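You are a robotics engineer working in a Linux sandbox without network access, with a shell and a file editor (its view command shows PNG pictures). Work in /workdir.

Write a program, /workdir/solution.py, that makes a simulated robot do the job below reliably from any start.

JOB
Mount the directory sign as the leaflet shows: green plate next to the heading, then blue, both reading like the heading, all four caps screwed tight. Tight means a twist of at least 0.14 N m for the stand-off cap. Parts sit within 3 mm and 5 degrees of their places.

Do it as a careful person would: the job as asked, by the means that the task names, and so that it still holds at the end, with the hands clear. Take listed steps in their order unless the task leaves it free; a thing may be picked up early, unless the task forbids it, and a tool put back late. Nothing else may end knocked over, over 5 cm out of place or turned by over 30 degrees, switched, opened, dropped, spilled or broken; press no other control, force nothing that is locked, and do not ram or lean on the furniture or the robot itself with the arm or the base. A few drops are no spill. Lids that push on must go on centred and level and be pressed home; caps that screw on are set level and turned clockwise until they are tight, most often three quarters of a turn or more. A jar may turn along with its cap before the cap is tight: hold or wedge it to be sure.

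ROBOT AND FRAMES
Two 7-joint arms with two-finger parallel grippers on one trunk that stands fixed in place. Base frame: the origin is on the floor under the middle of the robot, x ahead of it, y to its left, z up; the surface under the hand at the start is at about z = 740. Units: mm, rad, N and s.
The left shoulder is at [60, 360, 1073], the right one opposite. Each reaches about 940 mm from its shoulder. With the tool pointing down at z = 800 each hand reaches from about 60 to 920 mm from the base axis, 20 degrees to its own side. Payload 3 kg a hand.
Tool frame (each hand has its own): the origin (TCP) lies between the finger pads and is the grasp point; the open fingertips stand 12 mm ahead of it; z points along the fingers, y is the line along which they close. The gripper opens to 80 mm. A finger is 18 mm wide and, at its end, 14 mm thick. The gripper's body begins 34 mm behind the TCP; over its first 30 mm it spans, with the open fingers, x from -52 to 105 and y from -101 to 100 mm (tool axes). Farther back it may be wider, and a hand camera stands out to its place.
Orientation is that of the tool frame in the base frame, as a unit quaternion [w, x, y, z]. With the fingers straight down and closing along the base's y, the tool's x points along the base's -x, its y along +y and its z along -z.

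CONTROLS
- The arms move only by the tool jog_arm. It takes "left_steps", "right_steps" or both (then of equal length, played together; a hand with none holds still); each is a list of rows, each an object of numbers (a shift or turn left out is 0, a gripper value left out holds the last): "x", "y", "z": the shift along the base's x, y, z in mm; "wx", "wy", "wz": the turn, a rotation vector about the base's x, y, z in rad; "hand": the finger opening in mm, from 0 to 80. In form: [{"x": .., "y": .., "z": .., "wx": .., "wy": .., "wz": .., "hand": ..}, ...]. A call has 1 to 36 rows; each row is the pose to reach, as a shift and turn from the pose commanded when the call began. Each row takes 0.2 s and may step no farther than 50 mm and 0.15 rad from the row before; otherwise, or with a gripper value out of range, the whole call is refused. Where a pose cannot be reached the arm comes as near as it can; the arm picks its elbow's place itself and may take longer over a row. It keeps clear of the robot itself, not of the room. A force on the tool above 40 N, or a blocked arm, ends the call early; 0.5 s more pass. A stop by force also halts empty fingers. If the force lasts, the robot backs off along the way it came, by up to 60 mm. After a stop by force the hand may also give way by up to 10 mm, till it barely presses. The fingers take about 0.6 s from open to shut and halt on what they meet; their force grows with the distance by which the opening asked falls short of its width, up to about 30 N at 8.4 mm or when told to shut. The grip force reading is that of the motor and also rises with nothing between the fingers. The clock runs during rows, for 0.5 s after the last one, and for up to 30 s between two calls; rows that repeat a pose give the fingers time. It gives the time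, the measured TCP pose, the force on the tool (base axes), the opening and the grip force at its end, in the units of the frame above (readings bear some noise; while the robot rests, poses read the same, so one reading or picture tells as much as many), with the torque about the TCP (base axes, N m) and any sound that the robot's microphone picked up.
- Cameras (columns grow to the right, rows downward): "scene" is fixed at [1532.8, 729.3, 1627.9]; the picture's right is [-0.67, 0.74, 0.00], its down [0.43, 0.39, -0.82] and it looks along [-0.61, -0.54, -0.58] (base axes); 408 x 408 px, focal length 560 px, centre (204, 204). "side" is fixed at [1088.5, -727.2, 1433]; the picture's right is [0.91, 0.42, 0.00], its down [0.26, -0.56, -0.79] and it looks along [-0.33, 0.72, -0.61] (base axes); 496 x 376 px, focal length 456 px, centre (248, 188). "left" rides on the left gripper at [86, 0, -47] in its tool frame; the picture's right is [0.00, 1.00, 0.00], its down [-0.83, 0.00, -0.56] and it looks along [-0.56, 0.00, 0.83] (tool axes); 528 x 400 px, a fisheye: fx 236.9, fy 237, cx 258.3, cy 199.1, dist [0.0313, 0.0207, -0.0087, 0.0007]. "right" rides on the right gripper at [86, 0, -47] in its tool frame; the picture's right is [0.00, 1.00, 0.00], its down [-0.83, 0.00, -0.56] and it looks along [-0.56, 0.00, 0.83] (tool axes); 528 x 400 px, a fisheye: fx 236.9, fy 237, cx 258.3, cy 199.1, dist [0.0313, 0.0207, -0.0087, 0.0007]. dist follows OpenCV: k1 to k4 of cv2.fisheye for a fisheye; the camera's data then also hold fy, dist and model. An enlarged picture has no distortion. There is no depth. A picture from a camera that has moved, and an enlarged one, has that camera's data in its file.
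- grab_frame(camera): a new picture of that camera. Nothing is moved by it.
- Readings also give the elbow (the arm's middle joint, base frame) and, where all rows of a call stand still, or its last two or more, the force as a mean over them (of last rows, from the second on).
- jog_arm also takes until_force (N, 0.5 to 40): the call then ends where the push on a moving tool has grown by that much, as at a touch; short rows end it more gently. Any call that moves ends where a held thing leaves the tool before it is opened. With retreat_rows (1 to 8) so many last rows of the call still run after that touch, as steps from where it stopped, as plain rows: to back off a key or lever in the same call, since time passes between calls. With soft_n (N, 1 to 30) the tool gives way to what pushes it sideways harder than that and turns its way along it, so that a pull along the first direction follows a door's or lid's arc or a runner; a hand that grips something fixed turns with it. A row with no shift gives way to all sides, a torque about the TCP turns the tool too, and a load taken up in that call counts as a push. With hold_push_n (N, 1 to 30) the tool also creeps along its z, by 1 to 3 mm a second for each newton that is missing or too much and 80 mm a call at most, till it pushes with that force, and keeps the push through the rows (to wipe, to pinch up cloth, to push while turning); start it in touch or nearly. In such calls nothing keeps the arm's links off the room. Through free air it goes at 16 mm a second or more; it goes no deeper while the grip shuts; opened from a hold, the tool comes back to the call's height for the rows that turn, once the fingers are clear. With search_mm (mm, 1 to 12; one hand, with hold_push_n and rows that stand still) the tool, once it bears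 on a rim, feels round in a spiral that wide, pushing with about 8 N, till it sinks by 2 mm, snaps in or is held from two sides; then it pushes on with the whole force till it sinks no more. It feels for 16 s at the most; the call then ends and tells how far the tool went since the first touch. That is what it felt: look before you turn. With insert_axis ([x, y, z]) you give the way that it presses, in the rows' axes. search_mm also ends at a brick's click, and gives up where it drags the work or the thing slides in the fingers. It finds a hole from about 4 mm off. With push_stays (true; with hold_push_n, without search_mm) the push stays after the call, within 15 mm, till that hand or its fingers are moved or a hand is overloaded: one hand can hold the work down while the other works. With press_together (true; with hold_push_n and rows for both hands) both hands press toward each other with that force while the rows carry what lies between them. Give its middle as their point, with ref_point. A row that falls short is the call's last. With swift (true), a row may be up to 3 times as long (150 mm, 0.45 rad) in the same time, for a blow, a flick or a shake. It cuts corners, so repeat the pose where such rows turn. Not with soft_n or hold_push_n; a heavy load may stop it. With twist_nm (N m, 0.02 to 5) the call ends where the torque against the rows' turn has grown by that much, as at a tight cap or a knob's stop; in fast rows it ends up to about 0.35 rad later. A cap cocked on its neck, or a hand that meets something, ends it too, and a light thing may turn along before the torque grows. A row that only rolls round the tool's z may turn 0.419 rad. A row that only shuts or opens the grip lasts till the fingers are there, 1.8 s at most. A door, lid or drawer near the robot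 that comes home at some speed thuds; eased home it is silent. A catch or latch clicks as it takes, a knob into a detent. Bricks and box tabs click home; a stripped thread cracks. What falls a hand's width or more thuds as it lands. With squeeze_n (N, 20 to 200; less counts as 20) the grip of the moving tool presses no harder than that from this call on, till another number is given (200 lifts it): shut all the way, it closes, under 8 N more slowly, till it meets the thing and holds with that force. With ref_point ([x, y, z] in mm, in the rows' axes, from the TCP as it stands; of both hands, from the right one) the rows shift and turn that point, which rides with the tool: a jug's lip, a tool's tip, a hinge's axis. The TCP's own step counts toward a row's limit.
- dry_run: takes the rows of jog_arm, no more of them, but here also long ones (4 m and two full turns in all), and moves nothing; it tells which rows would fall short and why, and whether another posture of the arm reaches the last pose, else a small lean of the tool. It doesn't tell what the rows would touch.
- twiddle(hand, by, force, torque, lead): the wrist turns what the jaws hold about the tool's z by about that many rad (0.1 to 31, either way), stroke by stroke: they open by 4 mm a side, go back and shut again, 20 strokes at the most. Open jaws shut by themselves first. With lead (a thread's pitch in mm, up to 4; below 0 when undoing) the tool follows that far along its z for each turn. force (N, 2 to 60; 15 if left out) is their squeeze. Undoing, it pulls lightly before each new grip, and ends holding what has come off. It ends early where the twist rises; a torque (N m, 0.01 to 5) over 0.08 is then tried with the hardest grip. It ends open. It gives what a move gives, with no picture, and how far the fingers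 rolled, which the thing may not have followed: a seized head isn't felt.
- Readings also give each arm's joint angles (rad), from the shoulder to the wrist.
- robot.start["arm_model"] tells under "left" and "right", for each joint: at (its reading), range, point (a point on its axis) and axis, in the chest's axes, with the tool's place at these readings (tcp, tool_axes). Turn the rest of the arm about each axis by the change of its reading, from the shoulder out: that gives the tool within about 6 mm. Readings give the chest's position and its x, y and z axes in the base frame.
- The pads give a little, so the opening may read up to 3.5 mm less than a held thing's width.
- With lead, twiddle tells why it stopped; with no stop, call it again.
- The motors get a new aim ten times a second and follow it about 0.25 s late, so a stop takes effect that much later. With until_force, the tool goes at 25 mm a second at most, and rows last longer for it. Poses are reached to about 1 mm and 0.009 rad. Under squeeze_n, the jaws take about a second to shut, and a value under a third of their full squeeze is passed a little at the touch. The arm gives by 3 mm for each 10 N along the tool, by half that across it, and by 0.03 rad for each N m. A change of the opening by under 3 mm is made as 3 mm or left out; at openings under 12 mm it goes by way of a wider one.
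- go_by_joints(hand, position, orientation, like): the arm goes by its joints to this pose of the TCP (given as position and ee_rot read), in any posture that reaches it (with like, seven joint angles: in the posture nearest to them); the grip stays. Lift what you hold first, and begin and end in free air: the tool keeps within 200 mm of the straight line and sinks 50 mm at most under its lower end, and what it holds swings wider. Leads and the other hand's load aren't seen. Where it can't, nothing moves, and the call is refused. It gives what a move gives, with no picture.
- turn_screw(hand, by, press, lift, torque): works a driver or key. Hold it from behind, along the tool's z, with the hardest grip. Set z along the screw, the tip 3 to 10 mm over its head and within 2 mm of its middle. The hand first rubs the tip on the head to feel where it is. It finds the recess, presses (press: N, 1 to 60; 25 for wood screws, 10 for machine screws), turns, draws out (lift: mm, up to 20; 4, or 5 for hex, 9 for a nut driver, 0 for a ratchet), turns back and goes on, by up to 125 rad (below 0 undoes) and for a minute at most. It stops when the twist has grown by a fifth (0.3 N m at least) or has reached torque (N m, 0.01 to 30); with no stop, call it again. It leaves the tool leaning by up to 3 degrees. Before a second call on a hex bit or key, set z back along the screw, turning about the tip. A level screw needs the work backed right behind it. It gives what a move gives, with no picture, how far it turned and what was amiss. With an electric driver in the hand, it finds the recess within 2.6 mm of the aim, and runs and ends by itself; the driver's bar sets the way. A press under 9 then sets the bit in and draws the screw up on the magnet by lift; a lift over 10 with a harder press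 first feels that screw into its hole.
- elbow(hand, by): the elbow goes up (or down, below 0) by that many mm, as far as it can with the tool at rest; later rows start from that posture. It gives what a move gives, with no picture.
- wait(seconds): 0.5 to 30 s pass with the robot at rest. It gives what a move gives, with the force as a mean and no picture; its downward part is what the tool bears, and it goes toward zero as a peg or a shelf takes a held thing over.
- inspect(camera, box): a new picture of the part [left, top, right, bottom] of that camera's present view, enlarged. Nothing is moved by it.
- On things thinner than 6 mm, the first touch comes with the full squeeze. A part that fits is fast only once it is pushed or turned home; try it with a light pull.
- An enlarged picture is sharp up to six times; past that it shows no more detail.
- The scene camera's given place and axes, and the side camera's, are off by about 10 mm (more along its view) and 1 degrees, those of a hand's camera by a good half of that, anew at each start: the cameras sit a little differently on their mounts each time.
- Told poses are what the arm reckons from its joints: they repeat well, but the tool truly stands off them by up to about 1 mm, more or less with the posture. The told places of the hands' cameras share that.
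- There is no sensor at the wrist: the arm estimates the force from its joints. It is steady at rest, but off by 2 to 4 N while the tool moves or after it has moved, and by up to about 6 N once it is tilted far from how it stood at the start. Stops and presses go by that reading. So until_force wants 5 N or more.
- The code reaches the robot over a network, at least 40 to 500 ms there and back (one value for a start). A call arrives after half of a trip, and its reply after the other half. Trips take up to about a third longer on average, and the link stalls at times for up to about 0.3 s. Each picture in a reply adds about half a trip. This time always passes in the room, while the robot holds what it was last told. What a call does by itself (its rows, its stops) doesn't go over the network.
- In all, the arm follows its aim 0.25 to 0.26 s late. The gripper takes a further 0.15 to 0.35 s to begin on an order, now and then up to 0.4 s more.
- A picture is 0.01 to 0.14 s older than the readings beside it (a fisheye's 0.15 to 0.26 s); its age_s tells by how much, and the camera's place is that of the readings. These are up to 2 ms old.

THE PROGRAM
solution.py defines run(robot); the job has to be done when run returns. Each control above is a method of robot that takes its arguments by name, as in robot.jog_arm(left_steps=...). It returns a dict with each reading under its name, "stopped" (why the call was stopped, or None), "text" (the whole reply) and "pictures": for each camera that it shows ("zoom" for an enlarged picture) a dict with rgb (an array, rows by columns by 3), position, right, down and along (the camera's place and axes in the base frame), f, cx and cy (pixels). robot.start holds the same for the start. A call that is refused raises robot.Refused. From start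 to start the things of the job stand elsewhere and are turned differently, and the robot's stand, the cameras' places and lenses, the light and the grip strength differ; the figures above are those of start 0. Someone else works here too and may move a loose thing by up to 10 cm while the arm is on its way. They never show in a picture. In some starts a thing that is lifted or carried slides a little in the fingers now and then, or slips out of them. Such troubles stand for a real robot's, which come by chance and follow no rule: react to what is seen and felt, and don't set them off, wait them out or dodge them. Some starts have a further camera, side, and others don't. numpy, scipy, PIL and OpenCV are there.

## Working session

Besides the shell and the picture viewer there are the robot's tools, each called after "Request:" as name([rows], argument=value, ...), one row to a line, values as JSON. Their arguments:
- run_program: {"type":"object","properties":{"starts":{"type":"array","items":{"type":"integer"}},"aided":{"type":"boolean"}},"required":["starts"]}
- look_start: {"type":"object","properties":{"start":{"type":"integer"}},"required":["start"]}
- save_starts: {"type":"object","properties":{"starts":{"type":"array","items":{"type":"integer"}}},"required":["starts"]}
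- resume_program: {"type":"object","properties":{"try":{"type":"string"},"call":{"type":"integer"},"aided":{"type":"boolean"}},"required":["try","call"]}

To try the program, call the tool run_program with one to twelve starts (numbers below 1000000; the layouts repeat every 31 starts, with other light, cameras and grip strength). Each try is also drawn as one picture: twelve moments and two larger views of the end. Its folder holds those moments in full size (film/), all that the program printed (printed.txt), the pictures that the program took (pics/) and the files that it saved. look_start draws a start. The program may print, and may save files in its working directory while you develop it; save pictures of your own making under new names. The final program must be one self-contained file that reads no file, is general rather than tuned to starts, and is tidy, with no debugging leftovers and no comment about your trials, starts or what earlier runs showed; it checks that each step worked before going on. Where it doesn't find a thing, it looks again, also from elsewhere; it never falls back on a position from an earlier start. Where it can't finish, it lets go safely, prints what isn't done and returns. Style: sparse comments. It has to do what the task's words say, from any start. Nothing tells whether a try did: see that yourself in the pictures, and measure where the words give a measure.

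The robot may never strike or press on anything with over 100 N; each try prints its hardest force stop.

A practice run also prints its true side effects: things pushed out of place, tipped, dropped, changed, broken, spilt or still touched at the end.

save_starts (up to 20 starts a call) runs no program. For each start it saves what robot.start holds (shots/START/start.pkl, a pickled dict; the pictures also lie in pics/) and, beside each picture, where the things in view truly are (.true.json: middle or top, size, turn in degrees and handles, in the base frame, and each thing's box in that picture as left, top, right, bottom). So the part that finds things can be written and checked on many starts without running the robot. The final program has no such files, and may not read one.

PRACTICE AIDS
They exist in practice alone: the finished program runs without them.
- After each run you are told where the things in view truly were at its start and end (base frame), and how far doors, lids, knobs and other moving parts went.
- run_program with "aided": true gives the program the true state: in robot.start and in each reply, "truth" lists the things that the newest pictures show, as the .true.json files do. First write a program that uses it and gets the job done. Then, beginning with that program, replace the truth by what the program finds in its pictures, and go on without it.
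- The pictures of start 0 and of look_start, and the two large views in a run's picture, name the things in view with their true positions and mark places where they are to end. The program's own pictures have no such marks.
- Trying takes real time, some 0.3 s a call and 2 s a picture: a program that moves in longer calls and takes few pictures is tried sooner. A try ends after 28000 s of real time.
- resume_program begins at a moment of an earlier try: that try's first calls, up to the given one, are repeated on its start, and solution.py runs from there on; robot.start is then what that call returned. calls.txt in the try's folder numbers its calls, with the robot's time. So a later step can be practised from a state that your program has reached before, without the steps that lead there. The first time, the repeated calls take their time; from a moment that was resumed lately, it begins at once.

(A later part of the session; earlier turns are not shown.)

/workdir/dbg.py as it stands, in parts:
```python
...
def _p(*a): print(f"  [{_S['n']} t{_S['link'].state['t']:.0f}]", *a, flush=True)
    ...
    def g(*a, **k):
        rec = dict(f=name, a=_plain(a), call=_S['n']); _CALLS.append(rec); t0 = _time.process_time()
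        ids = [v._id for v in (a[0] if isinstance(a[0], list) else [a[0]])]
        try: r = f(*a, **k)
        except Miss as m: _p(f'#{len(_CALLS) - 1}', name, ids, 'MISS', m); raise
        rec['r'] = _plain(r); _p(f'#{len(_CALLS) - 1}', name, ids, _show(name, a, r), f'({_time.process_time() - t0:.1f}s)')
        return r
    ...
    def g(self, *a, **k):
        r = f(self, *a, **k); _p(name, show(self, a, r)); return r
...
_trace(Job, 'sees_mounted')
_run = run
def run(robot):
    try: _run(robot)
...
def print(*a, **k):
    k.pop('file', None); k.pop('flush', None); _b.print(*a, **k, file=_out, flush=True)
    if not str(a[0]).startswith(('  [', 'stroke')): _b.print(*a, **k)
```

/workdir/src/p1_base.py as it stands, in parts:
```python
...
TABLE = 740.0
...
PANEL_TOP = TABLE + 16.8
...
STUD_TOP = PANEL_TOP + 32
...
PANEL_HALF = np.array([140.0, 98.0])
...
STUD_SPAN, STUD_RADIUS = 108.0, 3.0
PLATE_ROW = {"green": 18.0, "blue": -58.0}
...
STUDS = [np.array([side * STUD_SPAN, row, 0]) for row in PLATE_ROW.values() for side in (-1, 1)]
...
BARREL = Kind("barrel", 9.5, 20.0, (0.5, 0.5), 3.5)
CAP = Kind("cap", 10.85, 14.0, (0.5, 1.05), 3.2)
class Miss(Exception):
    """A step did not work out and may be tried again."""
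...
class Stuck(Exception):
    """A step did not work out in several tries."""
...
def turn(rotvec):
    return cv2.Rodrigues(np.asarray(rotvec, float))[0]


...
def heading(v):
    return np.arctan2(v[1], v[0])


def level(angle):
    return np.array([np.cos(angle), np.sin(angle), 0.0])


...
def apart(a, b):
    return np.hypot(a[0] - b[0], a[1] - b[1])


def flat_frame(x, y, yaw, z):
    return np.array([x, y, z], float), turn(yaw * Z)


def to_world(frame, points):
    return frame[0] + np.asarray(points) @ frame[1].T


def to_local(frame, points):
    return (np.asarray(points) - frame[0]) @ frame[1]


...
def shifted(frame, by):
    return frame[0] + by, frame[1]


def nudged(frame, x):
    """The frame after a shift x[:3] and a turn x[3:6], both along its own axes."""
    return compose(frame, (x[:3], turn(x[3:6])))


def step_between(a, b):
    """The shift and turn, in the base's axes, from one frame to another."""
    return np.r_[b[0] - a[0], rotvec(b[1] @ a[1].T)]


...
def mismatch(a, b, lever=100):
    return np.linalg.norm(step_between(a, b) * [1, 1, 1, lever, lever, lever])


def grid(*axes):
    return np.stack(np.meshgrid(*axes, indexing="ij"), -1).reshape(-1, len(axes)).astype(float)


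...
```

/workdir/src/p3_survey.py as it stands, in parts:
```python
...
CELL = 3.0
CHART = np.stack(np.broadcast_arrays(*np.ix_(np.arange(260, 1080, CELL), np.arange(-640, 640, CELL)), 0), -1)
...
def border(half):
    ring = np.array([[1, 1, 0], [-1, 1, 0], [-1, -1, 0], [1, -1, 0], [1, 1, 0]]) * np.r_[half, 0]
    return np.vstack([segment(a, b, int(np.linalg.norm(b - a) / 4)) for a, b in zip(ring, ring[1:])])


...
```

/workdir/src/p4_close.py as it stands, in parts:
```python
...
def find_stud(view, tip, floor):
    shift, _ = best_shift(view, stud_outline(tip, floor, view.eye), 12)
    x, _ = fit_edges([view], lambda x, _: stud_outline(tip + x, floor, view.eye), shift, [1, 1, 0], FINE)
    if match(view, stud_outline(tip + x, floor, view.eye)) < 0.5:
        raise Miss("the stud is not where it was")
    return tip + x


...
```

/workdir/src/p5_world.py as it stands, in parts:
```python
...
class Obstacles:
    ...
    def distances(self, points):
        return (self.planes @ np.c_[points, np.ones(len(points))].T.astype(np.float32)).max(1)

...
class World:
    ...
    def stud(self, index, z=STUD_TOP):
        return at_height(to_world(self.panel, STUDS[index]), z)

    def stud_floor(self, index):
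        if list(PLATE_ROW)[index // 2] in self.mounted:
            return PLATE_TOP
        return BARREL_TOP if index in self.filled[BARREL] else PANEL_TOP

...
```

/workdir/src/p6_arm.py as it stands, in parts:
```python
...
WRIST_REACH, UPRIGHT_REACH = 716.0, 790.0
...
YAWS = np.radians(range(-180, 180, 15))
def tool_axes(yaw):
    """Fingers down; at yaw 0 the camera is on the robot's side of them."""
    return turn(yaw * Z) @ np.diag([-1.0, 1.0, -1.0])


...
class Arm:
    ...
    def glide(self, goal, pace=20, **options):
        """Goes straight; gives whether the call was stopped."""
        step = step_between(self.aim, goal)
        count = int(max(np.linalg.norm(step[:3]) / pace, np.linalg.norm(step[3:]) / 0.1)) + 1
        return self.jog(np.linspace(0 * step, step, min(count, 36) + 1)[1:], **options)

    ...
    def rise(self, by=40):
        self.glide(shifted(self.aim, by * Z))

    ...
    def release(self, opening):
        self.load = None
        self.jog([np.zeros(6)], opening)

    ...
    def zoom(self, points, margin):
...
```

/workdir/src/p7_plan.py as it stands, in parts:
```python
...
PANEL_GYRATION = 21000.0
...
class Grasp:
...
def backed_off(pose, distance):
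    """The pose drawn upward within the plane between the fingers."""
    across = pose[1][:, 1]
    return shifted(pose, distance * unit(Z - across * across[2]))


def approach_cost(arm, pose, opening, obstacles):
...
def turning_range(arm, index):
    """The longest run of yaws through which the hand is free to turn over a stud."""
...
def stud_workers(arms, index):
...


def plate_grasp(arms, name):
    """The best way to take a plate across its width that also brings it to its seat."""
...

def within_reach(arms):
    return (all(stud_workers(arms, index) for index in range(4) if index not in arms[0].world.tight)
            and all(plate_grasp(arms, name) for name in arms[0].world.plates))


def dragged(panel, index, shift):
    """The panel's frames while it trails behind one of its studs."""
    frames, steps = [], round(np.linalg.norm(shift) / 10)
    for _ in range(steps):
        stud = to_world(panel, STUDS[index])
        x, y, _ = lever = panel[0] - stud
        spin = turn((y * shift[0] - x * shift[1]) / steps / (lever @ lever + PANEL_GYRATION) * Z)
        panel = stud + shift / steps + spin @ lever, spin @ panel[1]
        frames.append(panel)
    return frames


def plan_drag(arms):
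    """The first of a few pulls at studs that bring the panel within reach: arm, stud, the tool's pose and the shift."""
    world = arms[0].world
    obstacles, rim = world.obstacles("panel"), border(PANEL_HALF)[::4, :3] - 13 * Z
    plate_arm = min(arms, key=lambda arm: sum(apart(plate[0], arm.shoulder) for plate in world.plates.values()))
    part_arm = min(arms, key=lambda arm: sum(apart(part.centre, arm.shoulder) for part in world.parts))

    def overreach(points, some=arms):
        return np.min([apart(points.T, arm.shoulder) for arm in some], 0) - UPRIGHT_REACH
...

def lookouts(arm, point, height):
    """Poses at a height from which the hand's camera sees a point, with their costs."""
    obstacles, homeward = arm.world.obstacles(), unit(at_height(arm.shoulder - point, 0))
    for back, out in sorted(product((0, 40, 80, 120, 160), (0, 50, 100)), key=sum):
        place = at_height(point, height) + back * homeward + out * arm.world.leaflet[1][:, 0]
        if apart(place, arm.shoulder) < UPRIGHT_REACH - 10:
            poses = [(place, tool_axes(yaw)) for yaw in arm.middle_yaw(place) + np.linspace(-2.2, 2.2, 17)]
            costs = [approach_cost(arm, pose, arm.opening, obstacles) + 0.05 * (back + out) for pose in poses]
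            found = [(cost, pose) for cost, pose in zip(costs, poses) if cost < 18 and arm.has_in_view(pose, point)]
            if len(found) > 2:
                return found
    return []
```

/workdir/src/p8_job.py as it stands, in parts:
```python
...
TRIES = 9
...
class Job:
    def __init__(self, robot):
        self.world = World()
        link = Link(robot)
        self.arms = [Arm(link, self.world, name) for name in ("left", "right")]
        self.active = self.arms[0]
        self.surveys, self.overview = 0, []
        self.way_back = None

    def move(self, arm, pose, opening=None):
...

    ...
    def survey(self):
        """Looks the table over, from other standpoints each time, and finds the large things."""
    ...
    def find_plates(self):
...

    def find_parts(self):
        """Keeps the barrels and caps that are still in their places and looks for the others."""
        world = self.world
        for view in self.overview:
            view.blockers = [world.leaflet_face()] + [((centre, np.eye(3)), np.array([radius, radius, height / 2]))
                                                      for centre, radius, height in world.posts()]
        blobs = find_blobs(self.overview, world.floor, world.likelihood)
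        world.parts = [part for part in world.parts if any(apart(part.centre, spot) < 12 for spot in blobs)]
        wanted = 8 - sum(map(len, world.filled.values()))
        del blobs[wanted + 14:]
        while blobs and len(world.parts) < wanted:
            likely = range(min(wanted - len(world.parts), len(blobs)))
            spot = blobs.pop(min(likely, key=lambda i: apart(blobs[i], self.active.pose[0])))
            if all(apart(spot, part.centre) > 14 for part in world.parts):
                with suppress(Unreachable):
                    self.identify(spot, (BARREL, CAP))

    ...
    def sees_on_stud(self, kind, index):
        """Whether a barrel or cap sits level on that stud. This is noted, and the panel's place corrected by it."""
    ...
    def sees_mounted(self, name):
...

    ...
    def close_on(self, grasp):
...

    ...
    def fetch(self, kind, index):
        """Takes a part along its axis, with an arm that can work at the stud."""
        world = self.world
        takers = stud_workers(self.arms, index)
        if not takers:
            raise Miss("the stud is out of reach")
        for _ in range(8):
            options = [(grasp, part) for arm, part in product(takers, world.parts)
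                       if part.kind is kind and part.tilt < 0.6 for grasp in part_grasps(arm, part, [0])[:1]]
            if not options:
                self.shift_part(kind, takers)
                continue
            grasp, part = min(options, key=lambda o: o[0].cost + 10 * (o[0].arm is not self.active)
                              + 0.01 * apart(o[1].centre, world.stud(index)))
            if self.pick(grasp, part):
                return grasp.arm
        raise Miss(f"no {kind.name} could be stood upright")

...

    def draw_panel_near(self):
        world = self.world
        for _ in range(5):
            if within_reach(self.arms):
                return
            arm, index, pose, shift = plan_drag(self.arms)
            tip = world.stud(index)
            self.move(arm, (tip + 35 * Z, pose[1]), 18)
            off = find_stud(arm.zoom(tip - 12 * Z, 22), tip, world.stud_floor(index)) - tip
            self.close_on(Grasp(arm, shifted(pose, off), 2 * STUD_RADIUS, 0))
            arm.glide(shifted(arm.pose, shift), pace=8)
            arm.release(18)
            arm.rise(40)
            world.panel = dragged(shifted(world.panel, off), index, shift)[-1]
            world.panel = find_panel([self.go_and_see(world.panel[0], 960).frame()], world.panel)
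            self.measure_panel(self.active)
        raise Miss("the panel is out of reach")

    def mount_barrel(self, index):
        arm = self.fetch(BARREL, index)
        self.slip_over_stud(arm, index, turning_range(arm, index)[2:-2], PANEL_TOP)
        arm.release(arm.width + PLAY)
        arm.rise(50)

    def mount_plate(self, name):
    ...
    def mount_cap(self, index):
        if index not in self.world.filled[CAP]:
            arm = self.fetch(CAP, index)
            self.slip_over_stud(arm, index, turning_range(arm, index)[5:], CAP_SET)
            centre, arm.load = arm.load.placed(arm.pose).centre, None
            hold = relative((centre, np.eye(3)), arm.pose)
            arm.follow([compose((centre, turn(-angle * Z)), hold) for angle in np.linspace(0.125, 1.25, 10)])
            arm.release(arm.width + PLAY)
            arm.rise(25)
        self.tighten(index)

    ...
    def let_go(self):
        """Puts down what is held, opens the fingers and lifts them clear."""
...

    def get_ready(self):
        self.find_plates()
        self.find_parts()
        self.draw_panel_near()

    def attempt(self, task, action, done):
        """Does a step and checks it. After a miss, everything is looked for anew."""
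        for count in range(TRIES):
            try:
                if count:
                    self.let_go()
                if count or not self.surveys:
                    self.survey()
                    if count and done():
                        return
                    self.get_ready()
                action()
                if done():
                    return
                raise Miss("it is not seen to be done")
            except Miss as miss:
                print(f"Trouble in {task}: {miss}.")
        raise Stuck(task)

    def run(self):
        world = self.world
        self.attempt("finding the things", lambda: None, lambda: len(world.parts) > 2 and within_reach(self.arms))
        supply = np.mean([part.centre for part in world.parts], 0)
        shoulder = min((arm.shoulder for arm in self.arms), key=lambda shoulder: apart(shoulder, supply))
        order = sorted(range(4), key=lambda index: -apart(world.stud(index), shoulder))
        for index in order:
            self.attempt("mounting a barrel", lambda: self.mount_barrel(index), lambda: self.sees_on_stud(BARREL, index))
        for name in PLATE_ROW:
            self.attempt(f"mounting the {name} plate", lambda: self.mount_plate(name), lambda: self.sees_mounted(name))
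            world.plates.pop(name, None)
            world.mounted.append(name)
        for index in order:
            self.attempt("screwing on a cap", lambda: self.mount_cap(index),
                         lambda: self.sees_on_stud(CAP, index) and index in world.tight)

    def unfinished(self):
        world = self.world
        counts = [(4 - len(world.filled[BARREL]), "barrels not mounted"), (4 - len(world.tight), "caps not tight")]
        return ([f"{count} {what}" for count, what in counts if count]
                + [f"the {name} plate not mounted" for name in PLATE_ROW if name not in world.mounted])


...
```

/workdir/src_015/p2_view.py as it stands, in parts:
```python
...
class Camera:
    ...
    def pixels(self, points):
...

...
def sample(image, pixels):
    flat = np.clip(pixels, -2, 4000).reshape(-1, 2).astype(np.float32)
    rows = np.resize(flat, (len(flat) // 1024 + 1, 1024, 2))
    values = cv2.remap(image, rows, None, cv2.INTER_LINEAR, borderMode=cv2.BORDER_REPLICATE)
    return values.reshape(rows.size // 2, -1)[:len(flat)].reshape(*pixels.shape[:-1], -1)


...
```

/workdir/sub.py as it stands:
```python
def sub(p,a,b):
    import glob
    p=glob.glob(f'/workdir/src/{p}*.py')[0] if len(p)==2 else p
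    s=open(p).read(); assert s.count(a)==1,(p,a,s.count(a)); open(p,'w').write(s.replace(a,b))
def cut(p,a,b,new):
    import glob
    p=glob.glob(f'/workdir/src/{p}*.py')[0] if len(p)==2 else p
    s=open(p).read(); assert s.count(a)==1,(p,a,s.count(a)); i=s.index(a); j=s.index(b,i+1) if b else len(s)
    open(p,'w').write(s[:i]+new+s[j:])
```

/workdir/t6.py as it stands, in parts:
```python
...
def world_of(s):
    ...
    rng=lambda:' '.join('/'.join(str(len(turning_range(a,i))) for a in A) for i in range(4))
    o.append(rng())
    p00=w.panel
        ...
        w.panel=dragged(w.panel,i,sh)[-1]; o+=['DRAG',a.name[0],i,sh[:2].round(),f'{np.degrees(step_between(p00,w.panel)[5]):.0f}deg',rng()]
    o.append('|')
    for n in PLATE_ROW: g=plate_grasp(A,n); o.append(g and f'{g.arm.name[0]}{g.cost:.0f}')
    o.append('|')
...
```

View /workdir/v/a.png

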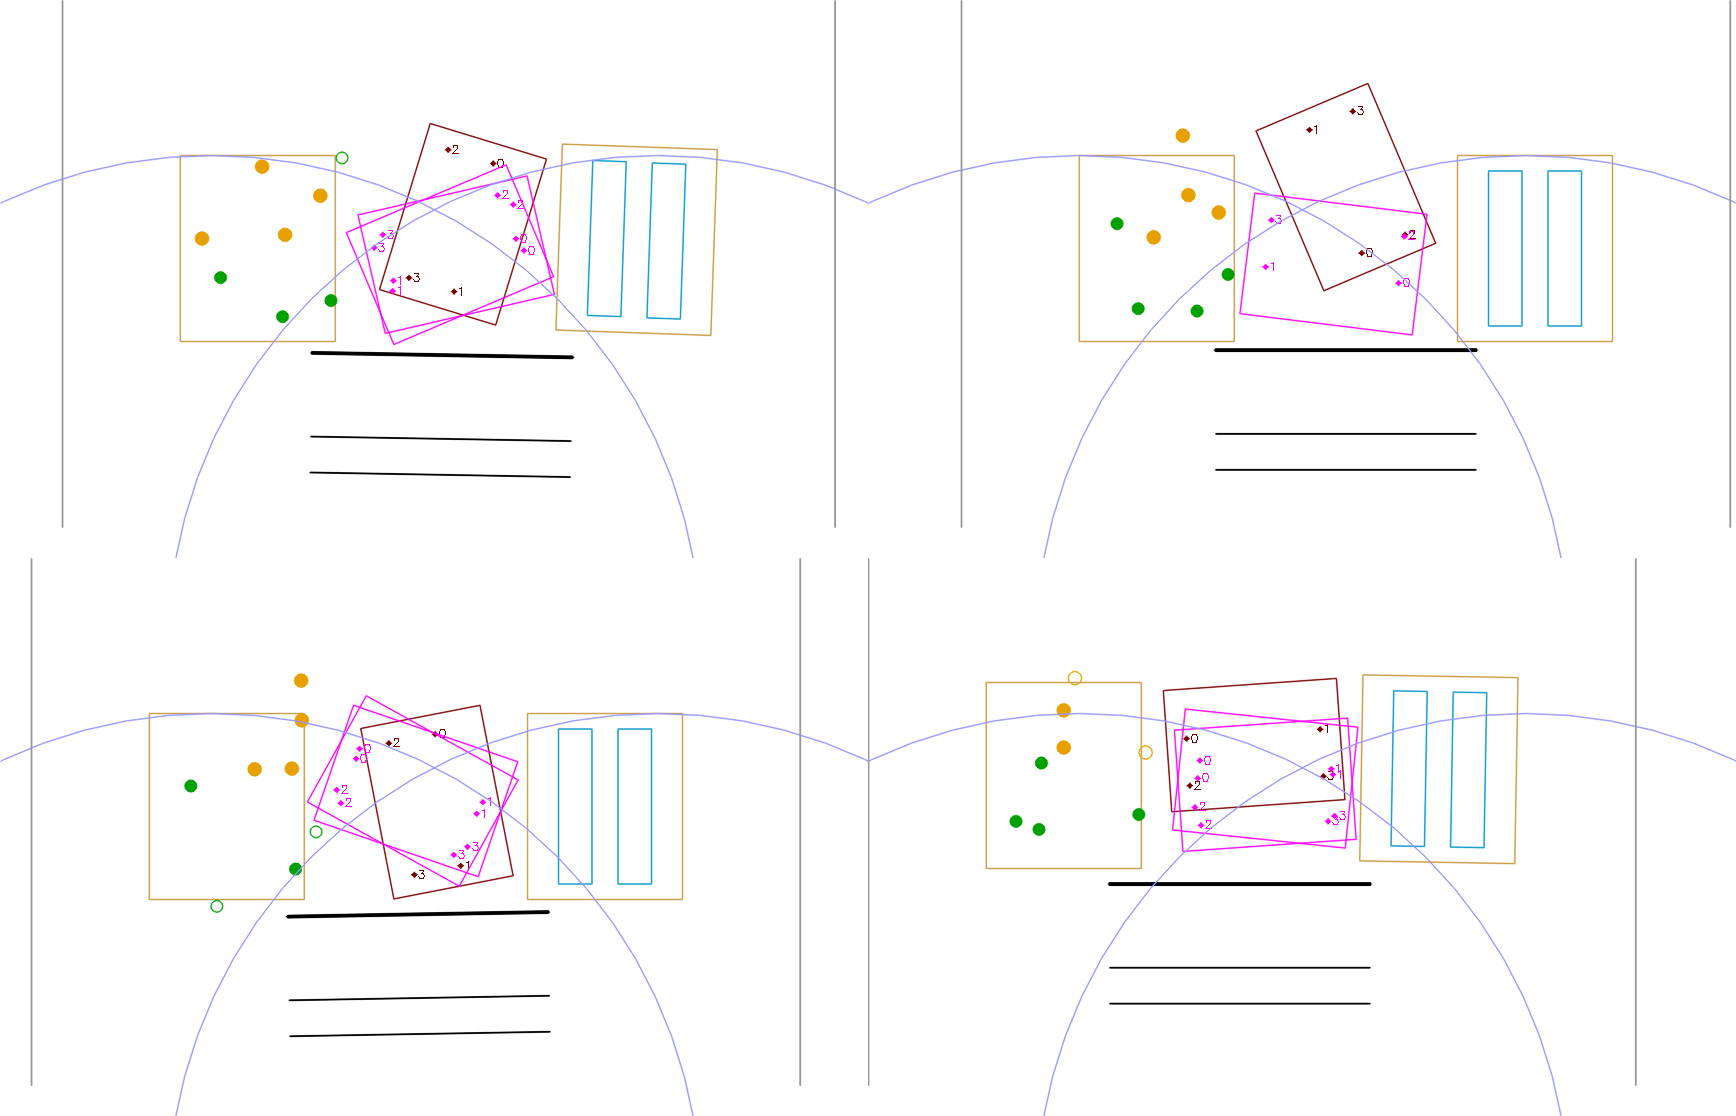

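```bash
cd /workdir && cat > tmp_a.py <<'E'
from sub import *
cut('p7','def within_reach(','def dragged(','''def within_reach(arms, place):
    """Whether the work at a place, which is a stud's index or a plate's name, can be done."""
    return bool(plate_grasp(arms, place) if place in PLATE_ROW else stud_workers(arms, place))


''')
cut('p7','def plan_drag(','def lookouts(','''def stud_pull(arms, index, shift):
    """The arm and its grasp for pulling the panel by a stud, or None."""
    world, grasps = arms[0].world, []
    obstacles = world.obstacles(index)
    for arm, yaw, pitch in product(arms, YAWS, (0, -0.3, 0.3)):
        point = world.stud(index, max(STUD_TOP - 8, world.stud_floor(index) + 14.5 + 7 * abs(pitch)))
        if apart(point, arm.shoulder) < UPRIGHT_REACH:
            pose = point, tool_axes(yaw) @ turn(pitch * Y)
            cost = sum(approach_cost(arm, shifted(pose, k * shift), 18, obstacles) for k in (0, 1))
            grasps.append(Grasp(arm, pose, 2 * STUD_RADIUS, cost + 30 * abs(pitch) + 6 * abs(np.cos(yaw - heading(shift)))))
    return min((grasp for grasp in grasps if grasp.cost < np.inf), key=lambda grasp: grasp.cost, default=None)


def plan_drag(arms, places):
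    """The first of a few pulls that bring the first of the places within reach, and if possible those after it."""
    world = arms[0].world
    obstacles, rim = world.obstacles("panel"), border(PANEL_HALF)[::4, :3] - 13 * Z
    plate_arm = min(arms, key=lambda arm: sum(apart(plate[0], arm.shoulder) for plate in world.plates.values()))
    part_arm = min(arms, key=lambda arm: sum(apart(part.centre, arm.shoulder) for part in world.parts))

    def overreach(points, some=arms):
        return np.min([apart(points.T, arm.shoulder) for arm in some], 0) - UPRIGHT_REACH

    def awkwardness(panel):
        studs = to_world(panel, STUDS)
        over = dict(enumerate(np.maximum(overreach(studs), 74 - to_local(world.leaflet, studs)[:, 0])))
        over.update(zip(PLATE_ROW, overreach((studs[::2] + studs[1::2]) / 2, [plate_arm])))
        over = np.array([over[place] for place in places])
        return (2 * max(over[0], 0) + 6 * (overreach(studs, [part_arm]) > -8).sum()
                + (np.clip(1 + over / 16, 0, 1) + (over > -3)) @ np.r_[50, 18 * 0.8 ** np.arange(len(places) - 1)])

    def pulls(panel):
        before = obstacles.distances(to_world(panel, rim)).min(1)
        for index, angle in product(set(range(4)) - world.filled[CAP], YAWS):
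            start = to_world(panel, STUDS[index])
            for step, moved in enumerate(dragged(panel, index, 140 * level(angle)), 1):
                shift = 10 * step * level(angle)
                if (min(overreach(np.array([start, start + shift]), [arm]).max() for arm in arms) > 0
                        or (obstacles.distances(to_world(moved, rim)).min(1) < np.minimum(before - 0.5, 7)).any()):
                    break
                yield (index, shift), 15 + step, moved

    plans, beam = [], [(0, None, world.panel)]
    for _ in range(3):
        found = [(effort + more, first or pull, moved) for effort, first, panel in beam for pull, more, moved in pulls(panel)]
        found = sorted(((awkwardness(plan[2]) + plan[0], plan) for plan in found), key=lambda entry: entry[0])
        plans, beam = plans + found, []
        for _, plan in found:
            if len(beam) < 12 and all(mismatch(plan[2], other[2], 150) > 20 for other in beam):
                beam.append(plan)
    for _, (_, (index, shift), _) in sorted(plans, key=lambda entry: entry[0])[:60]:
        grasp = stud_pull(arms, index, shift)
        if grasp:
            return grasp, index, shift
    raise Miss("the panel cannot be drawn within reach")


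''')
cut('p8','    def draw_panel_near(','    def mount_barrel(','''    def draw_panel_near(self):
        """Slides the panel by a stud until the next place of work is within reach."""
        world = self.world
        for _ in range(5):
            if within_reach(self.arms, self.places[0]):
                return
            grasp, index, shift = plan_drag(self.arms, self.places)
            arm, tip = grasp.arm, world.stud(index)
            self.move(arm, backed_off(grasp.pose, 40), 18)
            grasp.pose = shifted(grasp.pose, find_stud(arm.zoom(tip - 12 * Z, 22), tip, world.stud_floor(index)) - tip)
            self.close_on(grasp)
            arm.glide(shifted(arm.pose, shift), pace=8)
            arm.release(18)
            arm.rise(40)
            world.panel = dragged(world.panel, index, shift)[-1]
            self.survey()
        raise Miss("the panel is out of reach")

''')
sub('p8','''        self.find_parts()
        self.draw_panel_near()
''','''        self.find_parts()
''')
cut('p8','    def get_ready(','    def unfinished(','''    def attempt(self, task, action, done):
        """Does a step and checks it. After a miss, everything is looked for anew."""
        for count in range(TRIES):
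            try:
                if count:
                    self.let_go()
                if count or not self.surveys:
                    self.survey()
                    if count and done():
                        return
                    self.find_plates()
                    self.find_parts()
                action()
                if done():
                    return
                raise Miss("it is not seen to be done")
            except Miss as miss:
                print(f"Trouble in {task}: {miss}.")
        raise Stuck(task)

    def run(self):
        world = self.world
        self.attempt("finding the things", lambda: None, lambda: len(world.parts) > 2)
        # The nearest studs are capped last: till then the panel can be moved by them.
        order = sorted(range(4), key=lambda index: min(apart(world.stud(index), arm.shoulder) for arm in self.arms))
        self.places = [*order, *PLATE_ROW, *order[::-1]]
        for index in order:
            self.attempt("mounting a barrel", lambda: self.mount_barrel(index), lambda: self.sees_on_stud(BARREL, index))
            del self.places[0]
        for name in PLATE_ROW:
            self.attempt(f"mounting the {name} plate", lambda: self.mount_plate(name), lambda: self.sees_mounted(name))
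            world.plates.pop(name, None)
            world.mounted.append(name)
            del self.places[0]
        for index in order[::-1]:
            self.attempt("screwing on a cap", lambda: self.mount_cap(index),
                         lambda: self.sees_on_stud(CAP, index) and index in world.tight)
            del self.places[0]

''')
sub('p8','''        arm = self.fetch(BARREL, index)''','''        self.draw_panel_near()
        arm = self.fetch(BARREL, index)''')
sub('p8','''        world = self.world
        grasp = plate_grasp(self.arms, name)
        if grasp is None:
            raise Miss(f"the {name} plate cannot be reached")
''','''        self.draw_panel_near()
        world, grasp = self.world, plate_grasp(self.arms, name)
''')
sub('p8','''        if index not in self.world.filled[CAP]:''','''        self.draw_panel_near()
        if index not in self.world.filled[CAP]:''')
sub('p8','''        takers = stud_workers(self.arms, index)
        if not takers:
            raise Miss("the stud is out of reach")
''','''        takers = stud_workers(self.arms, index)
''')
sub('p8','self.way_back = None','self.places, self.way_back = [], None')
cut('t6.py',"    o.append(rng())","    o.append('|')\n    for p in",'''    order = sorted(range(4), key=lambda index: min(apart(w.stud(index), arm.shoulder) for arm in A)); places=[*order,*PLATE_ROW,*order[::-1]]; p00=w.panel; parts=list(w.parts)
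    rs=np.random.RandomState(s+100*SEED)
    for n in range(10):
        pl=places[n]
        for k in range(5):
            if within_reach(A,pl): break
            try: g,i,sh=plan_drag(A,places[n:])
            except Miss as m: o.append('NODRAG'); break
            w.panel=nudged(dragged(w.panel,i,sh)[-1],rs.randn(6)*[1,1,0,0,0,.00015*np.linalg.norm(sh)]); o.append(f"<{g.arm.name[0]}{i} {sh[0]:.0f},{sh[1]:.0f} {np.degrees(step_between(p00,w.panel)[5]):.0f}d{'p' if g.pose[1][2,2]>-.99 else ''}>")
        else: o.append('FAIL')
        if pl in PLATE_ROW: g=plate_grasp(A,pl); o.append(g and f'{g.arm.name[0]}{g.cost:.0f}'); w.plates.pop(pl); w.mounted.append(pl)
        else:
            o.append(f'{pl}:'+'/'.join(str(len(turning_range(a,pl))) for a in A)); k=BARREL if n<4 else CAP; w.filled[k].add(pl)
            w.parts.remove([p for p in w.parts if p.kind is k][-1]) if any(p.kind is k for p in w.parts) else 0
    if not PARTS: print(*o,round(time.time()-t0),flush=True); continue
    w,A=world_of(s)
''')
sub('t6.py','LY=90','LY=90\nimport os; SEED=int(os.environ.get("SEED",0)); PARTS=os.environ.get("PARTS")')
E
python3 tmp_a.py;  (python3 t6.py 5 9 12 17 23 25 27 > /tmp/a.txt 2>&1 & python3 t6.py 6 10 13 22 24 26 28 > /tmp/b.txt 2>&1; wait); cat /tmp/a.txt /tmp/b.txt | sort -n | sed 's/  */ /g' | cut -c1-330
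```

```text
5 2:19/19 0:19/19 1:19/0 <r2 -20,-35 2d> 3:0/19 r6 r8 3:0/19 1:19/19 0:14/13 2:19/19 3
6 0:19/19 2:19/19 <l0 -77,21 -3dp> 1:19/0 3:19/0 r6 r6 3:19/0 1:19/0 2:7/7 <l0 39,-10 -1dp> 0:19/19 4
9 1:19/19 3:19/19 <r1 -49,-49 10dp> 0:0/19 <l3 -15,-26 16dp> <r0 0,10 18d> <r0 -3,-10 16d> <r0 3,10 18d> <r0 -3,-10 16d> FAIL 2:0/0 r5 r5 <r0 3,10 18d> <l1 -3,10 16dp> <r0 3,-10 14d> <r0 0,10 16d> <r0 -3,-10 14d> FAIL 2:0/0 0:0/19 <r1 50,0 15dp> 3:19/19 1:19/19 19
10 2:19/19 0:19/19 <r2 -55,-95 13d> 3:0/19 1:0/19 r6 r6 1:0/19 3:0/19 0:19/19 2:19/19 3
12 2:19/19 0:19/19 <l0 -69,-40 9d> 3:0/19 1:0/19 r6 r6 1:0/19 3:0/19 0:19/19 2:19/19 3
13 0:0/19 1:19/19 <l1 -43,-25 9d> <r2 -28,28 8d> 2:0/19 3:7/0 r10 r13 3:19/0 2:0/19 1:19/19 0:0/19 4
17 3:0/19 <r0 26,-15 -5d> 2:19/19 1:0/19 0:19/19 r6 r6 0:19/19 1:0/19 2:19/19 3:0/19 2
22 2:19/0 3:0/19 0:19/0 <r3 -87,23 -18d> 1:19/19 r11 r6 1:19/19 0:19/0 3:19/19 2:19/0 2
23 2:19/19 0:19/19 3:0/19 <r3 -30,-52 -12d> 1:0/19 r6 r6 1:0/19 3:0/19 0:19/19 2:15/14 2
24 0:19/19 2:0/19 <r2 -120,-0 -18d> <r3 -13,-48 -26d> 1:0/19 3:0/19 r6 r6 3:0/19 1:0/19 <r0 40,0 -28d> 2:19/19 0:19/19 6
25 <l3 26,-15 1d> 3:19/19 1:19/19 <r3 -45,78 -10dp> 2:19/0 <l2 20,35 -6d> <l1 0,40 -14d> <l2 -29,8 -9d> <r1 0,10 -11dp> <l3 -3,-10 -9dp> FAIL 0:3/0 r5 r6 0:19/0 2:19/0 <l3 48,-13 -12dp> 1:19/19 3:19/19 14
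26 1:19/19 3:19/19 <l1 -64,-64 13d> 0:0/19 2:0/19 r5 r5 2:0/19 0:0/19 3:19/19 1:19/19 3
27 2:19/19 0:19/19 <r0 -60,-104 20d> 3:0/19 <r2 0,-10 21d> 1:0/19 r7 r10 1:0/19 3:0/19 0:19/19 2:19/19 5
28 3:7/7 1:19/19 2:19/0 0:19/0 r5 r5 0:19/0 2:19/0 1:19/19 3:19/19 1
```

```bash
cd /workdir && cat > tmp_a.py <<'E'
from sub import *
cut('p7','def dragged(','def stud_pull(','''def flat(points):
    return np.asarray(points)[..., :2] @ [1, 1j]


def trail(centre, turned, stud, step):
    """The panel's centre and turn, as complex numbers, after it has trailed behind a stud for a short step."""
    lever = -stud * turned
    spin = np.exp(-1j * (lever.conjugate() * step).imag / (np.abs(lever) ** 2 + PANEL_GYRATION))
    return centre + step + lever * (spin - 1), turned * spin


''')
cut('p7','def plan_drag(','def lookouts(','''def plan_drag(arms, places):
    """The first of a few pulls that bring the first of the places within reach, and if possible those after it."""
    world = arms[0].world
    studs, rim = flat(STUDS)[:, None], flat(border(PANEL_HALF)[::4])[:, None]
    plate_arm = min(arms, key=lambda arm: sum(apart(plate[0], arm.shoulder) for plate in world.plates.values()))
    part_arm = min(arms, key=lambda arm: sum(apart(part.centre, arm.shoulder) for part in world.parts))
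    distances = world.obstacles("panel").distances(CHART.reshape(-1, 3) + (TABLE + 4) * Z)
    room = distances.min(0).reshape(CHART.shape[:2]).T.copy()

    def clearance(centre, turned):
        cells = (centre + rim * turned - flat(CHART[0, 0])) / CELL
        return sample(room, np.dstack([cells.real, cells.imag])).min((0, 2))

    def overreach(points, some=arms):
        return np.min([np.abs(points - flat(arm.shoulder)) for arm in some], 0) - UPRIGHT_REACH

    def awkwardness(tips):
        from_leaflet = ((tips - flat(world.leaflet[0])) / flat(world.leaflet[1][:, 0])).real
        over = dict(enumerate(np.maximum(overreach(tips), 74 - from_leaflet)))
        over.update(zip(PLATE_ROW, overreach((tips[::2] + tips[1::2]) / 2, [plate_arm])))
        over = np.array([over[place] for place in places])
        weights = np.r_[60, 18 * 0.8 ** np.arange(len(places) - 1)]
        return (weights @ (np.clip(1 + over / 16, 0, 1) + (over > -3)) + 2 * np.maximum(over[0], 0)
                + 6 * (overreach(tips, [part_arm]) > -8).sum(0))

    # A row of the search holds the centre, the turn, the effort so far, and the first pull's stud and shift.
    beam, plans = np.array([[flat(world.panel[0]), flat(world.panel[1][:, 0]), 0, 0, 0]]), []
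    pulls = grid(sorted(set(range(4)) - world.filled[CAP]), YAWS)
    for depth in range(4):
        rows = np.repeat(beam, len(pulls), 0)
        index, angle = np.tile(pulls, (len(beam), 1)).T
        stud, step, found = studs[index.astype(int), 0], 10 * np.exp(1j * angle), []
        start, least = rows[:, 0] + stud * rows[:, 1], np.minimum(clearance(*rows.T[:2]) - 0.3, 5)
        free = np.ones(len(rows), bool)
        for count in range(1, 15):
            rows[:, 0], rows[:, 1] = trail(rows[:, 0], rows[:, 1], stud, step)
            rows[:, 2] += 1 + 15 * (count == 1)
            if depth == 0:
                rows[:, 3], rows[:, 4] = index, count * step
            free &= np.any([overreach(np.array([start, start + count * step]), [arm]).max(0) < 0 for arm in arms], 0)
            free[free] = clearance(*rows[free].T[:2]) > least[free]
            found.append(rows[free])
        found = np.vstack(found)
        costs = awkwardness(found[:, 0] + studs * found[:, 1]) + found[:, 2].real
        found, costs = found[costs.argsort()], np.sort(costs)
        cells = np.rint([found[:, 0].real / 10, found[:, 0].imag / 10, np.angle(found[:, 1]) / 0.06])
        best = np.sort(np.unique(cells, axis=1, return_index=True)[1])[:400]
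        beam, plans = found[best], plans + list(zip(costs[best], found[best]))
    for _, row in sorted(plans, key=lambda plan: plan[0])[:40]:
        index, shift = int(row[3].real), np.array([row[4].real, row[4].imag, 0])
        grasp = stud_pull(arms, index, shift)
        if grasp:
            return grasp, index, shift
    raise Miss("the panel cannot be drawn within reach")


''')
sub('p8','''            world.panel = dragged(world.panel, index, shift)[-1]
''','')
sub('t6.py','LY=90','''LY=90
def dragged(panel, index, shift):
    c,e=flat(panel[0]),flat(panel[1][:,0]); n=round(np.linalg.norm(shift)/10)
    for _ in range(n): c,e=trail(c,e,flat(STUDS[index]),flat(shift)/n)
    return [flat_frame(c.real,c.imag,np.angle(e),PANEL_TOP)]''')
sub('p2','''    rows = np.resize(flat, (len(flat) // 1024 + 1, 1024, 2))
    values = cv2.remap(image, rows, None, cv2.INTER_LINEAR, borderMode=cv2.BORDER_REPLICATE)
    return values.reshape(rows.size // 2, -1)[:len(flat)].reshape(*pixels.shape[:-1], -1)''','''    rows = np.resize(listed, (len(listed) // 1024 + 1, 1024, 2))
    values = cv2.remap(image, rows, None, cv2.INTER_LINEAR, borderMode=cv2.BORDER_REPLICATE)
    values = values.reshape(rows.size // 2, -1)
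    return values[:len(listed)].reshape(*pixels.shape[:-1], values.shape[1])''')
sub('p2','    flat = np.clip(pixels','    listed = np.clip(pixels')
E
python3 tmp_a.py;  (python3 t6.py 5 9 12 17 23 25 27 > /tmp/a.txt 2>&1 & python3 t6.py 6 10 13 22 24 26 28 > /tmp/b.txt 2>&1; wait); cat /tmp/a.txt /tmp/b.txt | sort -n | sed 's/  */ /g' | cut -c1-330
```

```text
5 2:19/19 0:19/19 1:19/0 <r2 -20,-35 2d> 3:0/19 r6 r8 3:0/19 1:19/19 0:14/13 2:19/19 3
6 0:19/19 2:19/19 <l0 -77,21 -3dp> 1:19/0 3:19/0 r6 r6 3:19/0 1:19/0 2:7/7 <l0 39,10 -5dp> 0:19/19 4
9 1:19/19 3:19/19 <r1 -30,52 -9d> 0:0/19 <r3 -8,-29 -4d> <r1 -26,-97 14dp> <r1 135,36 10dp> <r3 -99,99 3d> <l1 70,0 3d> FAIL 2:0/0 r7 <l1 -50,-87 19d> r5 <r1 116,-31 30d> <r3 -140,-0 34dp> <l3 -5,9 32dp> <l3 0,-30 38dp> 2:19/0 <r3 135,36 26dp> <r1 -77,-21 25d> <r1 -70,-0 22dp> 0:0/19 <l3 48,13 15dp> 3:19/19 1:19/19 22
10 2:19/19 0:19/19 <r2 -60,-104 14d> 3:0/19 1:0/19 r6 r6 1:0/19 3:0/19 0:19/19 2:19/19 3
12 2:19/19 0:19/19 <l0 -69,-40 9d> 3:0/19 1:0/19 r6 r6 1:0/19 3:0/19 0:19/19 2:19/19 2
13 0:0/19 1:19/19 <l1 -58,-16 12d> <r1 -17,10 14d> 2:0/19 3:19/5 r10 r11 3:19/19 2:0/19 1:19/19 0:0/19 4
17 3:0/19 <l0 30,0 -5d> 2:19/19 1:0/19 0:19/19 r6 r6 0:19/19 1:0/19 2:19/19 3:0/19 2
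22 2:19/0 3:0/19 0:19/0 <r3 -87,23 -18d> 1:19/19 r11 r6 1:19/19 0:19/0 3:19/19 2:19/0 2
23 2:19/19 0:19/19 3:0/19 <r3 -30,-52 -12d> 1:0/19 r6 r6 1:0/19 3:0/19 0:19/19 2:15/14 2
24 0:19/19 2:0/19 <r2 -120,-0 -18d> <r3 0,-40 -24d> <r2 -21,-21 -22dp> 1:0/19 3:0/19 r6 r6 3:0/19 1:0/19 <r2 52,30 -22dp> 2:19/19 0:19/19 7
25 <l3 26,-15 1d> 3:19/19 1:19/19 <r3 -40,-0 3dp> 2:19/0 <l2 0,80 13d> <r1 68,-18 24d> <l2 -90,-0 42d> 0:19/0 r5 r5 0:19/0 2:19/0 1:19/19 3:14/13 6
26 1:19/19 3:19/19 <l1 -64,-64 13d> 0:0/19 2:0/19 r5 r5 2:0/19 0:0/19 3:19/19 1:19/19 3
27 2:19/19 0:19/19 <r0 -60,-104 20d> 3:0/19 <r2 0,-10 21d> 1:0/19 r7 r10 1:0/19 3:0/19 0:19/19 2:19/19 4
28 3:7/7 1:19/19 2:19/0 0:19/0 r5 r5 0:19/0 2:19/0 1:19/19 3:19/19 1
```

```bash
cd /workdir && cat > t24.py <<'E'
from top import *
ims=[]
for s,i in ((9,2),(9,0),(25,0),(24,1)):
    w,A=world_of(s); w.parts=[]; ob=w.obstacles('panel'); rim=border(PANEL_HALF)[::4,:3]-13*Z
    ov=lambda P:np.min([apart(P.T,a.shoulder) for a in A],0)-UPRIGHT_REACH
    best=[]; print(s,i,end=' ')
    for th in range(-30,41,5):
        b=(1e9,0,0)
        for x,y in grid(np.arange(650,740,3),np.arange(-160,161,4)):
            P=flat_frame(x,y,heading(w.panel[1][:,0])+np.radians(th),PANEL_TOP); S=to_world(P,STUDS)
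            m=ov(S)[i]
            if m<b[0] and m<15 and ob.distances(to_world(P,rim)).min()>5: b=(m,x,y,P)
        print(f'{th}:{b[0]:.0f}({b[1]:.0f},{b[2]:.0f})' if b[0]<99 else '-',end=' ')
    print()
E
python3 t24.py | sed 's/  */ /g'
```

```text
9 2 - - - - - - - - 10:3(689,40) 15:-14(683,52) 20:-18(686,48) 25:-17(692,36) 30:-18(698,28) 35:-19(704,20) 40:-23(707,12) 
9 0 -30:-43(707,-28) -25:-32(710,-32) -20:-24(710,-36) -15:-17(710,-40) -10:-15(707,-48) -5:-12(704,-56) 0:-14(698,-64) 5:-13(695,-72) 10:-16(689,-84) 15:-23(680,-96) 20:-9(686,-84) 25:4(692,-72) - - - 
25 0 -30:6(701,-8) -25:7(698,-16) -20:5(692,-24) -15:-2(686,96) -10:-15(677,104) -5:-8(683,92) 0:-1(689,80) 5:3(695,72) 10:7(701,64) 15:7(704,56) 20:7(707,48) 25:1(707,44) 30:-4(707,40) 35:-15(704,40) 40:-25(701,36) 
24 1 -30:-6(698,-128) -25:-13(692,-140) -20:-12(692,-140) -15:-2(698,-128) -10:8(704,-116) - - - - 15:12(713,-60) 20:5(713,-64) 25:-7(710,-64) 30:-18(707,-68) 35:-32(704,-64) 40:-47(698,-64) 
```

```bash
cd /workdir && cat > tmp_a.py <<'E'
from sub import *
sub('p7',"found[:, 0].real / 10, found[:, 0].imag / 10, np.angle(found[:, 1]) / 0.06","found[:, 0].real / 14, found[:, 0].imag / 14, np.angle(found[:, 1]) / 0.07")
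sub('p7',"[1])[:400]","[1])[:1200]")
sub('p7',"np.r_[60, 18 * 0.8 ** np.arange(len(places) - 1)]","np.r_[90, 22 * 0.9 ** np.arange(len(places) - 1)]")
sub('t6.py',"for k in range(5):","for k in range(7):")
E
python3 tmp_a.py;  (python3 t6.py 9 6 > /tmp/a.txt 2>&1 & python3 t6.py 24 25 > /tmp/b.txt 2>&1; wait); cat /tmp/a.txt /tmp/b.txt | sort -n | sed 's/  */ /g' | cut -c1-330; (SEED=1 python3 t6.py 9 > /tmp/a.txt 2>&1 & SEED=1 python3 t6.py 24 25 > /tmp/b.txt 2>&1; wait); cat /tmp/a.txt /tmp/b.txt | sort -n | sed 's/  */ /g' | cut -c1-330
```

```text
6 0:19/19 2:19/19 <r0 -28,-28 5d> 1:19/0 <l1 -45,78 23d> 3:19/0 r7 r7 3:19/0 1:19/0 2:19/19 0:19/19 10
9 1:19/19 3:19/19 <r1 -30,52 -9d> 0:0/19 <r0 0,-40 -14d> <r1 0,30 -20d> <l3 80,0 -34d> <r0 -100,-0 -54d> 2:0/19 r7 r10 2:0/19 0:0/19 3:19/0 1:19/19 11
24 0:19/19 2:0/19 <r2 -120,-0 -18d> <r3 0,-40 -24d> <r2 -21,-21 -22dp> 1:0/19 3:0/19 r6 r6 3:0/19 1:0/19 <r2 52,30 -22dp> 2:19/19 0:19/19 17
25 <l3 -14,-14 3dp> <l2 0,80 14d> <r1 87,-50 31d> 3:19/19 1:19/19 2:19/0 <l2 -29,8 37d> <l2 -60,-0 49d> 0:19/0 r5 r5 0:19/0 2:19/0 1:19/19 3:19/19 15
9 1:19/19 3:19/19 <r1 -30,52 -8d> 0:0/19 <r0 0,-40 -14d> <l1 0,20 -18d> <l3 77,21 -33d> <l3 3,-10 -33d> <r0 -100,-0 -51d> 2:0/19 r7 r10 2:0/19 0:0/19 3:19/0 1:19/19 11
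24 0:19/19 2:0/19 <r2 -120,-0 -17d> <r3 0,-60 -27d> <r0 -26,-15 -23dp> 1:0/19 3:0/19 r6 r6 3:0/19 1:0/19 <r2 52,30 -24dp> 2:19/19 0:19/19 16
25 <l3 -14,-14 3dp> <l2 0,70 12d> <l2 -14,14 16d> <r1 87,-50 35d> 3:19/19 1:19/19 2:19/0 <l2 -80,-0 52d> 0:19/0 r5 r5 0:19/0 2:19/0 1:19/19 3:19/19 14
```

```bash
cd /workdir && sed -i 's/        for _ in range(5):\n            if within_reach/XX/' src/p8_job.py && python3 - <<'E'
from sub import *
sub('p8','''        for _ in range(5):
            if within_reach''','''        for _ in range(8):
            if within_reach''')
sub('dbg.py',"_run = run\n","""_pd = plan_drag
def plan_drag(arms, places):
    g, i, sh = _pd(arms, places); w = arms[0].world; c, e = flat(w.panel[0]), flat(w.panel[1][:, 0]); n = round(np.linalg.norm(sh) / 10)
    for _ in range(n): c, e = trail(c, e, flat(STUDS[i]), flat(sh) / n)
    _p('DRAG', places, g.arm.name, i, sh, 'tilt', np.arccos(min(-g.pose[1][2, 2], 1)).round(2), 'expect', np.round(c, 1), np.degrees(np.angle(e)).round(1))
    return g, i, sh
_run = run
""")
E
./mk d
```

```text
1927 solution.py
```

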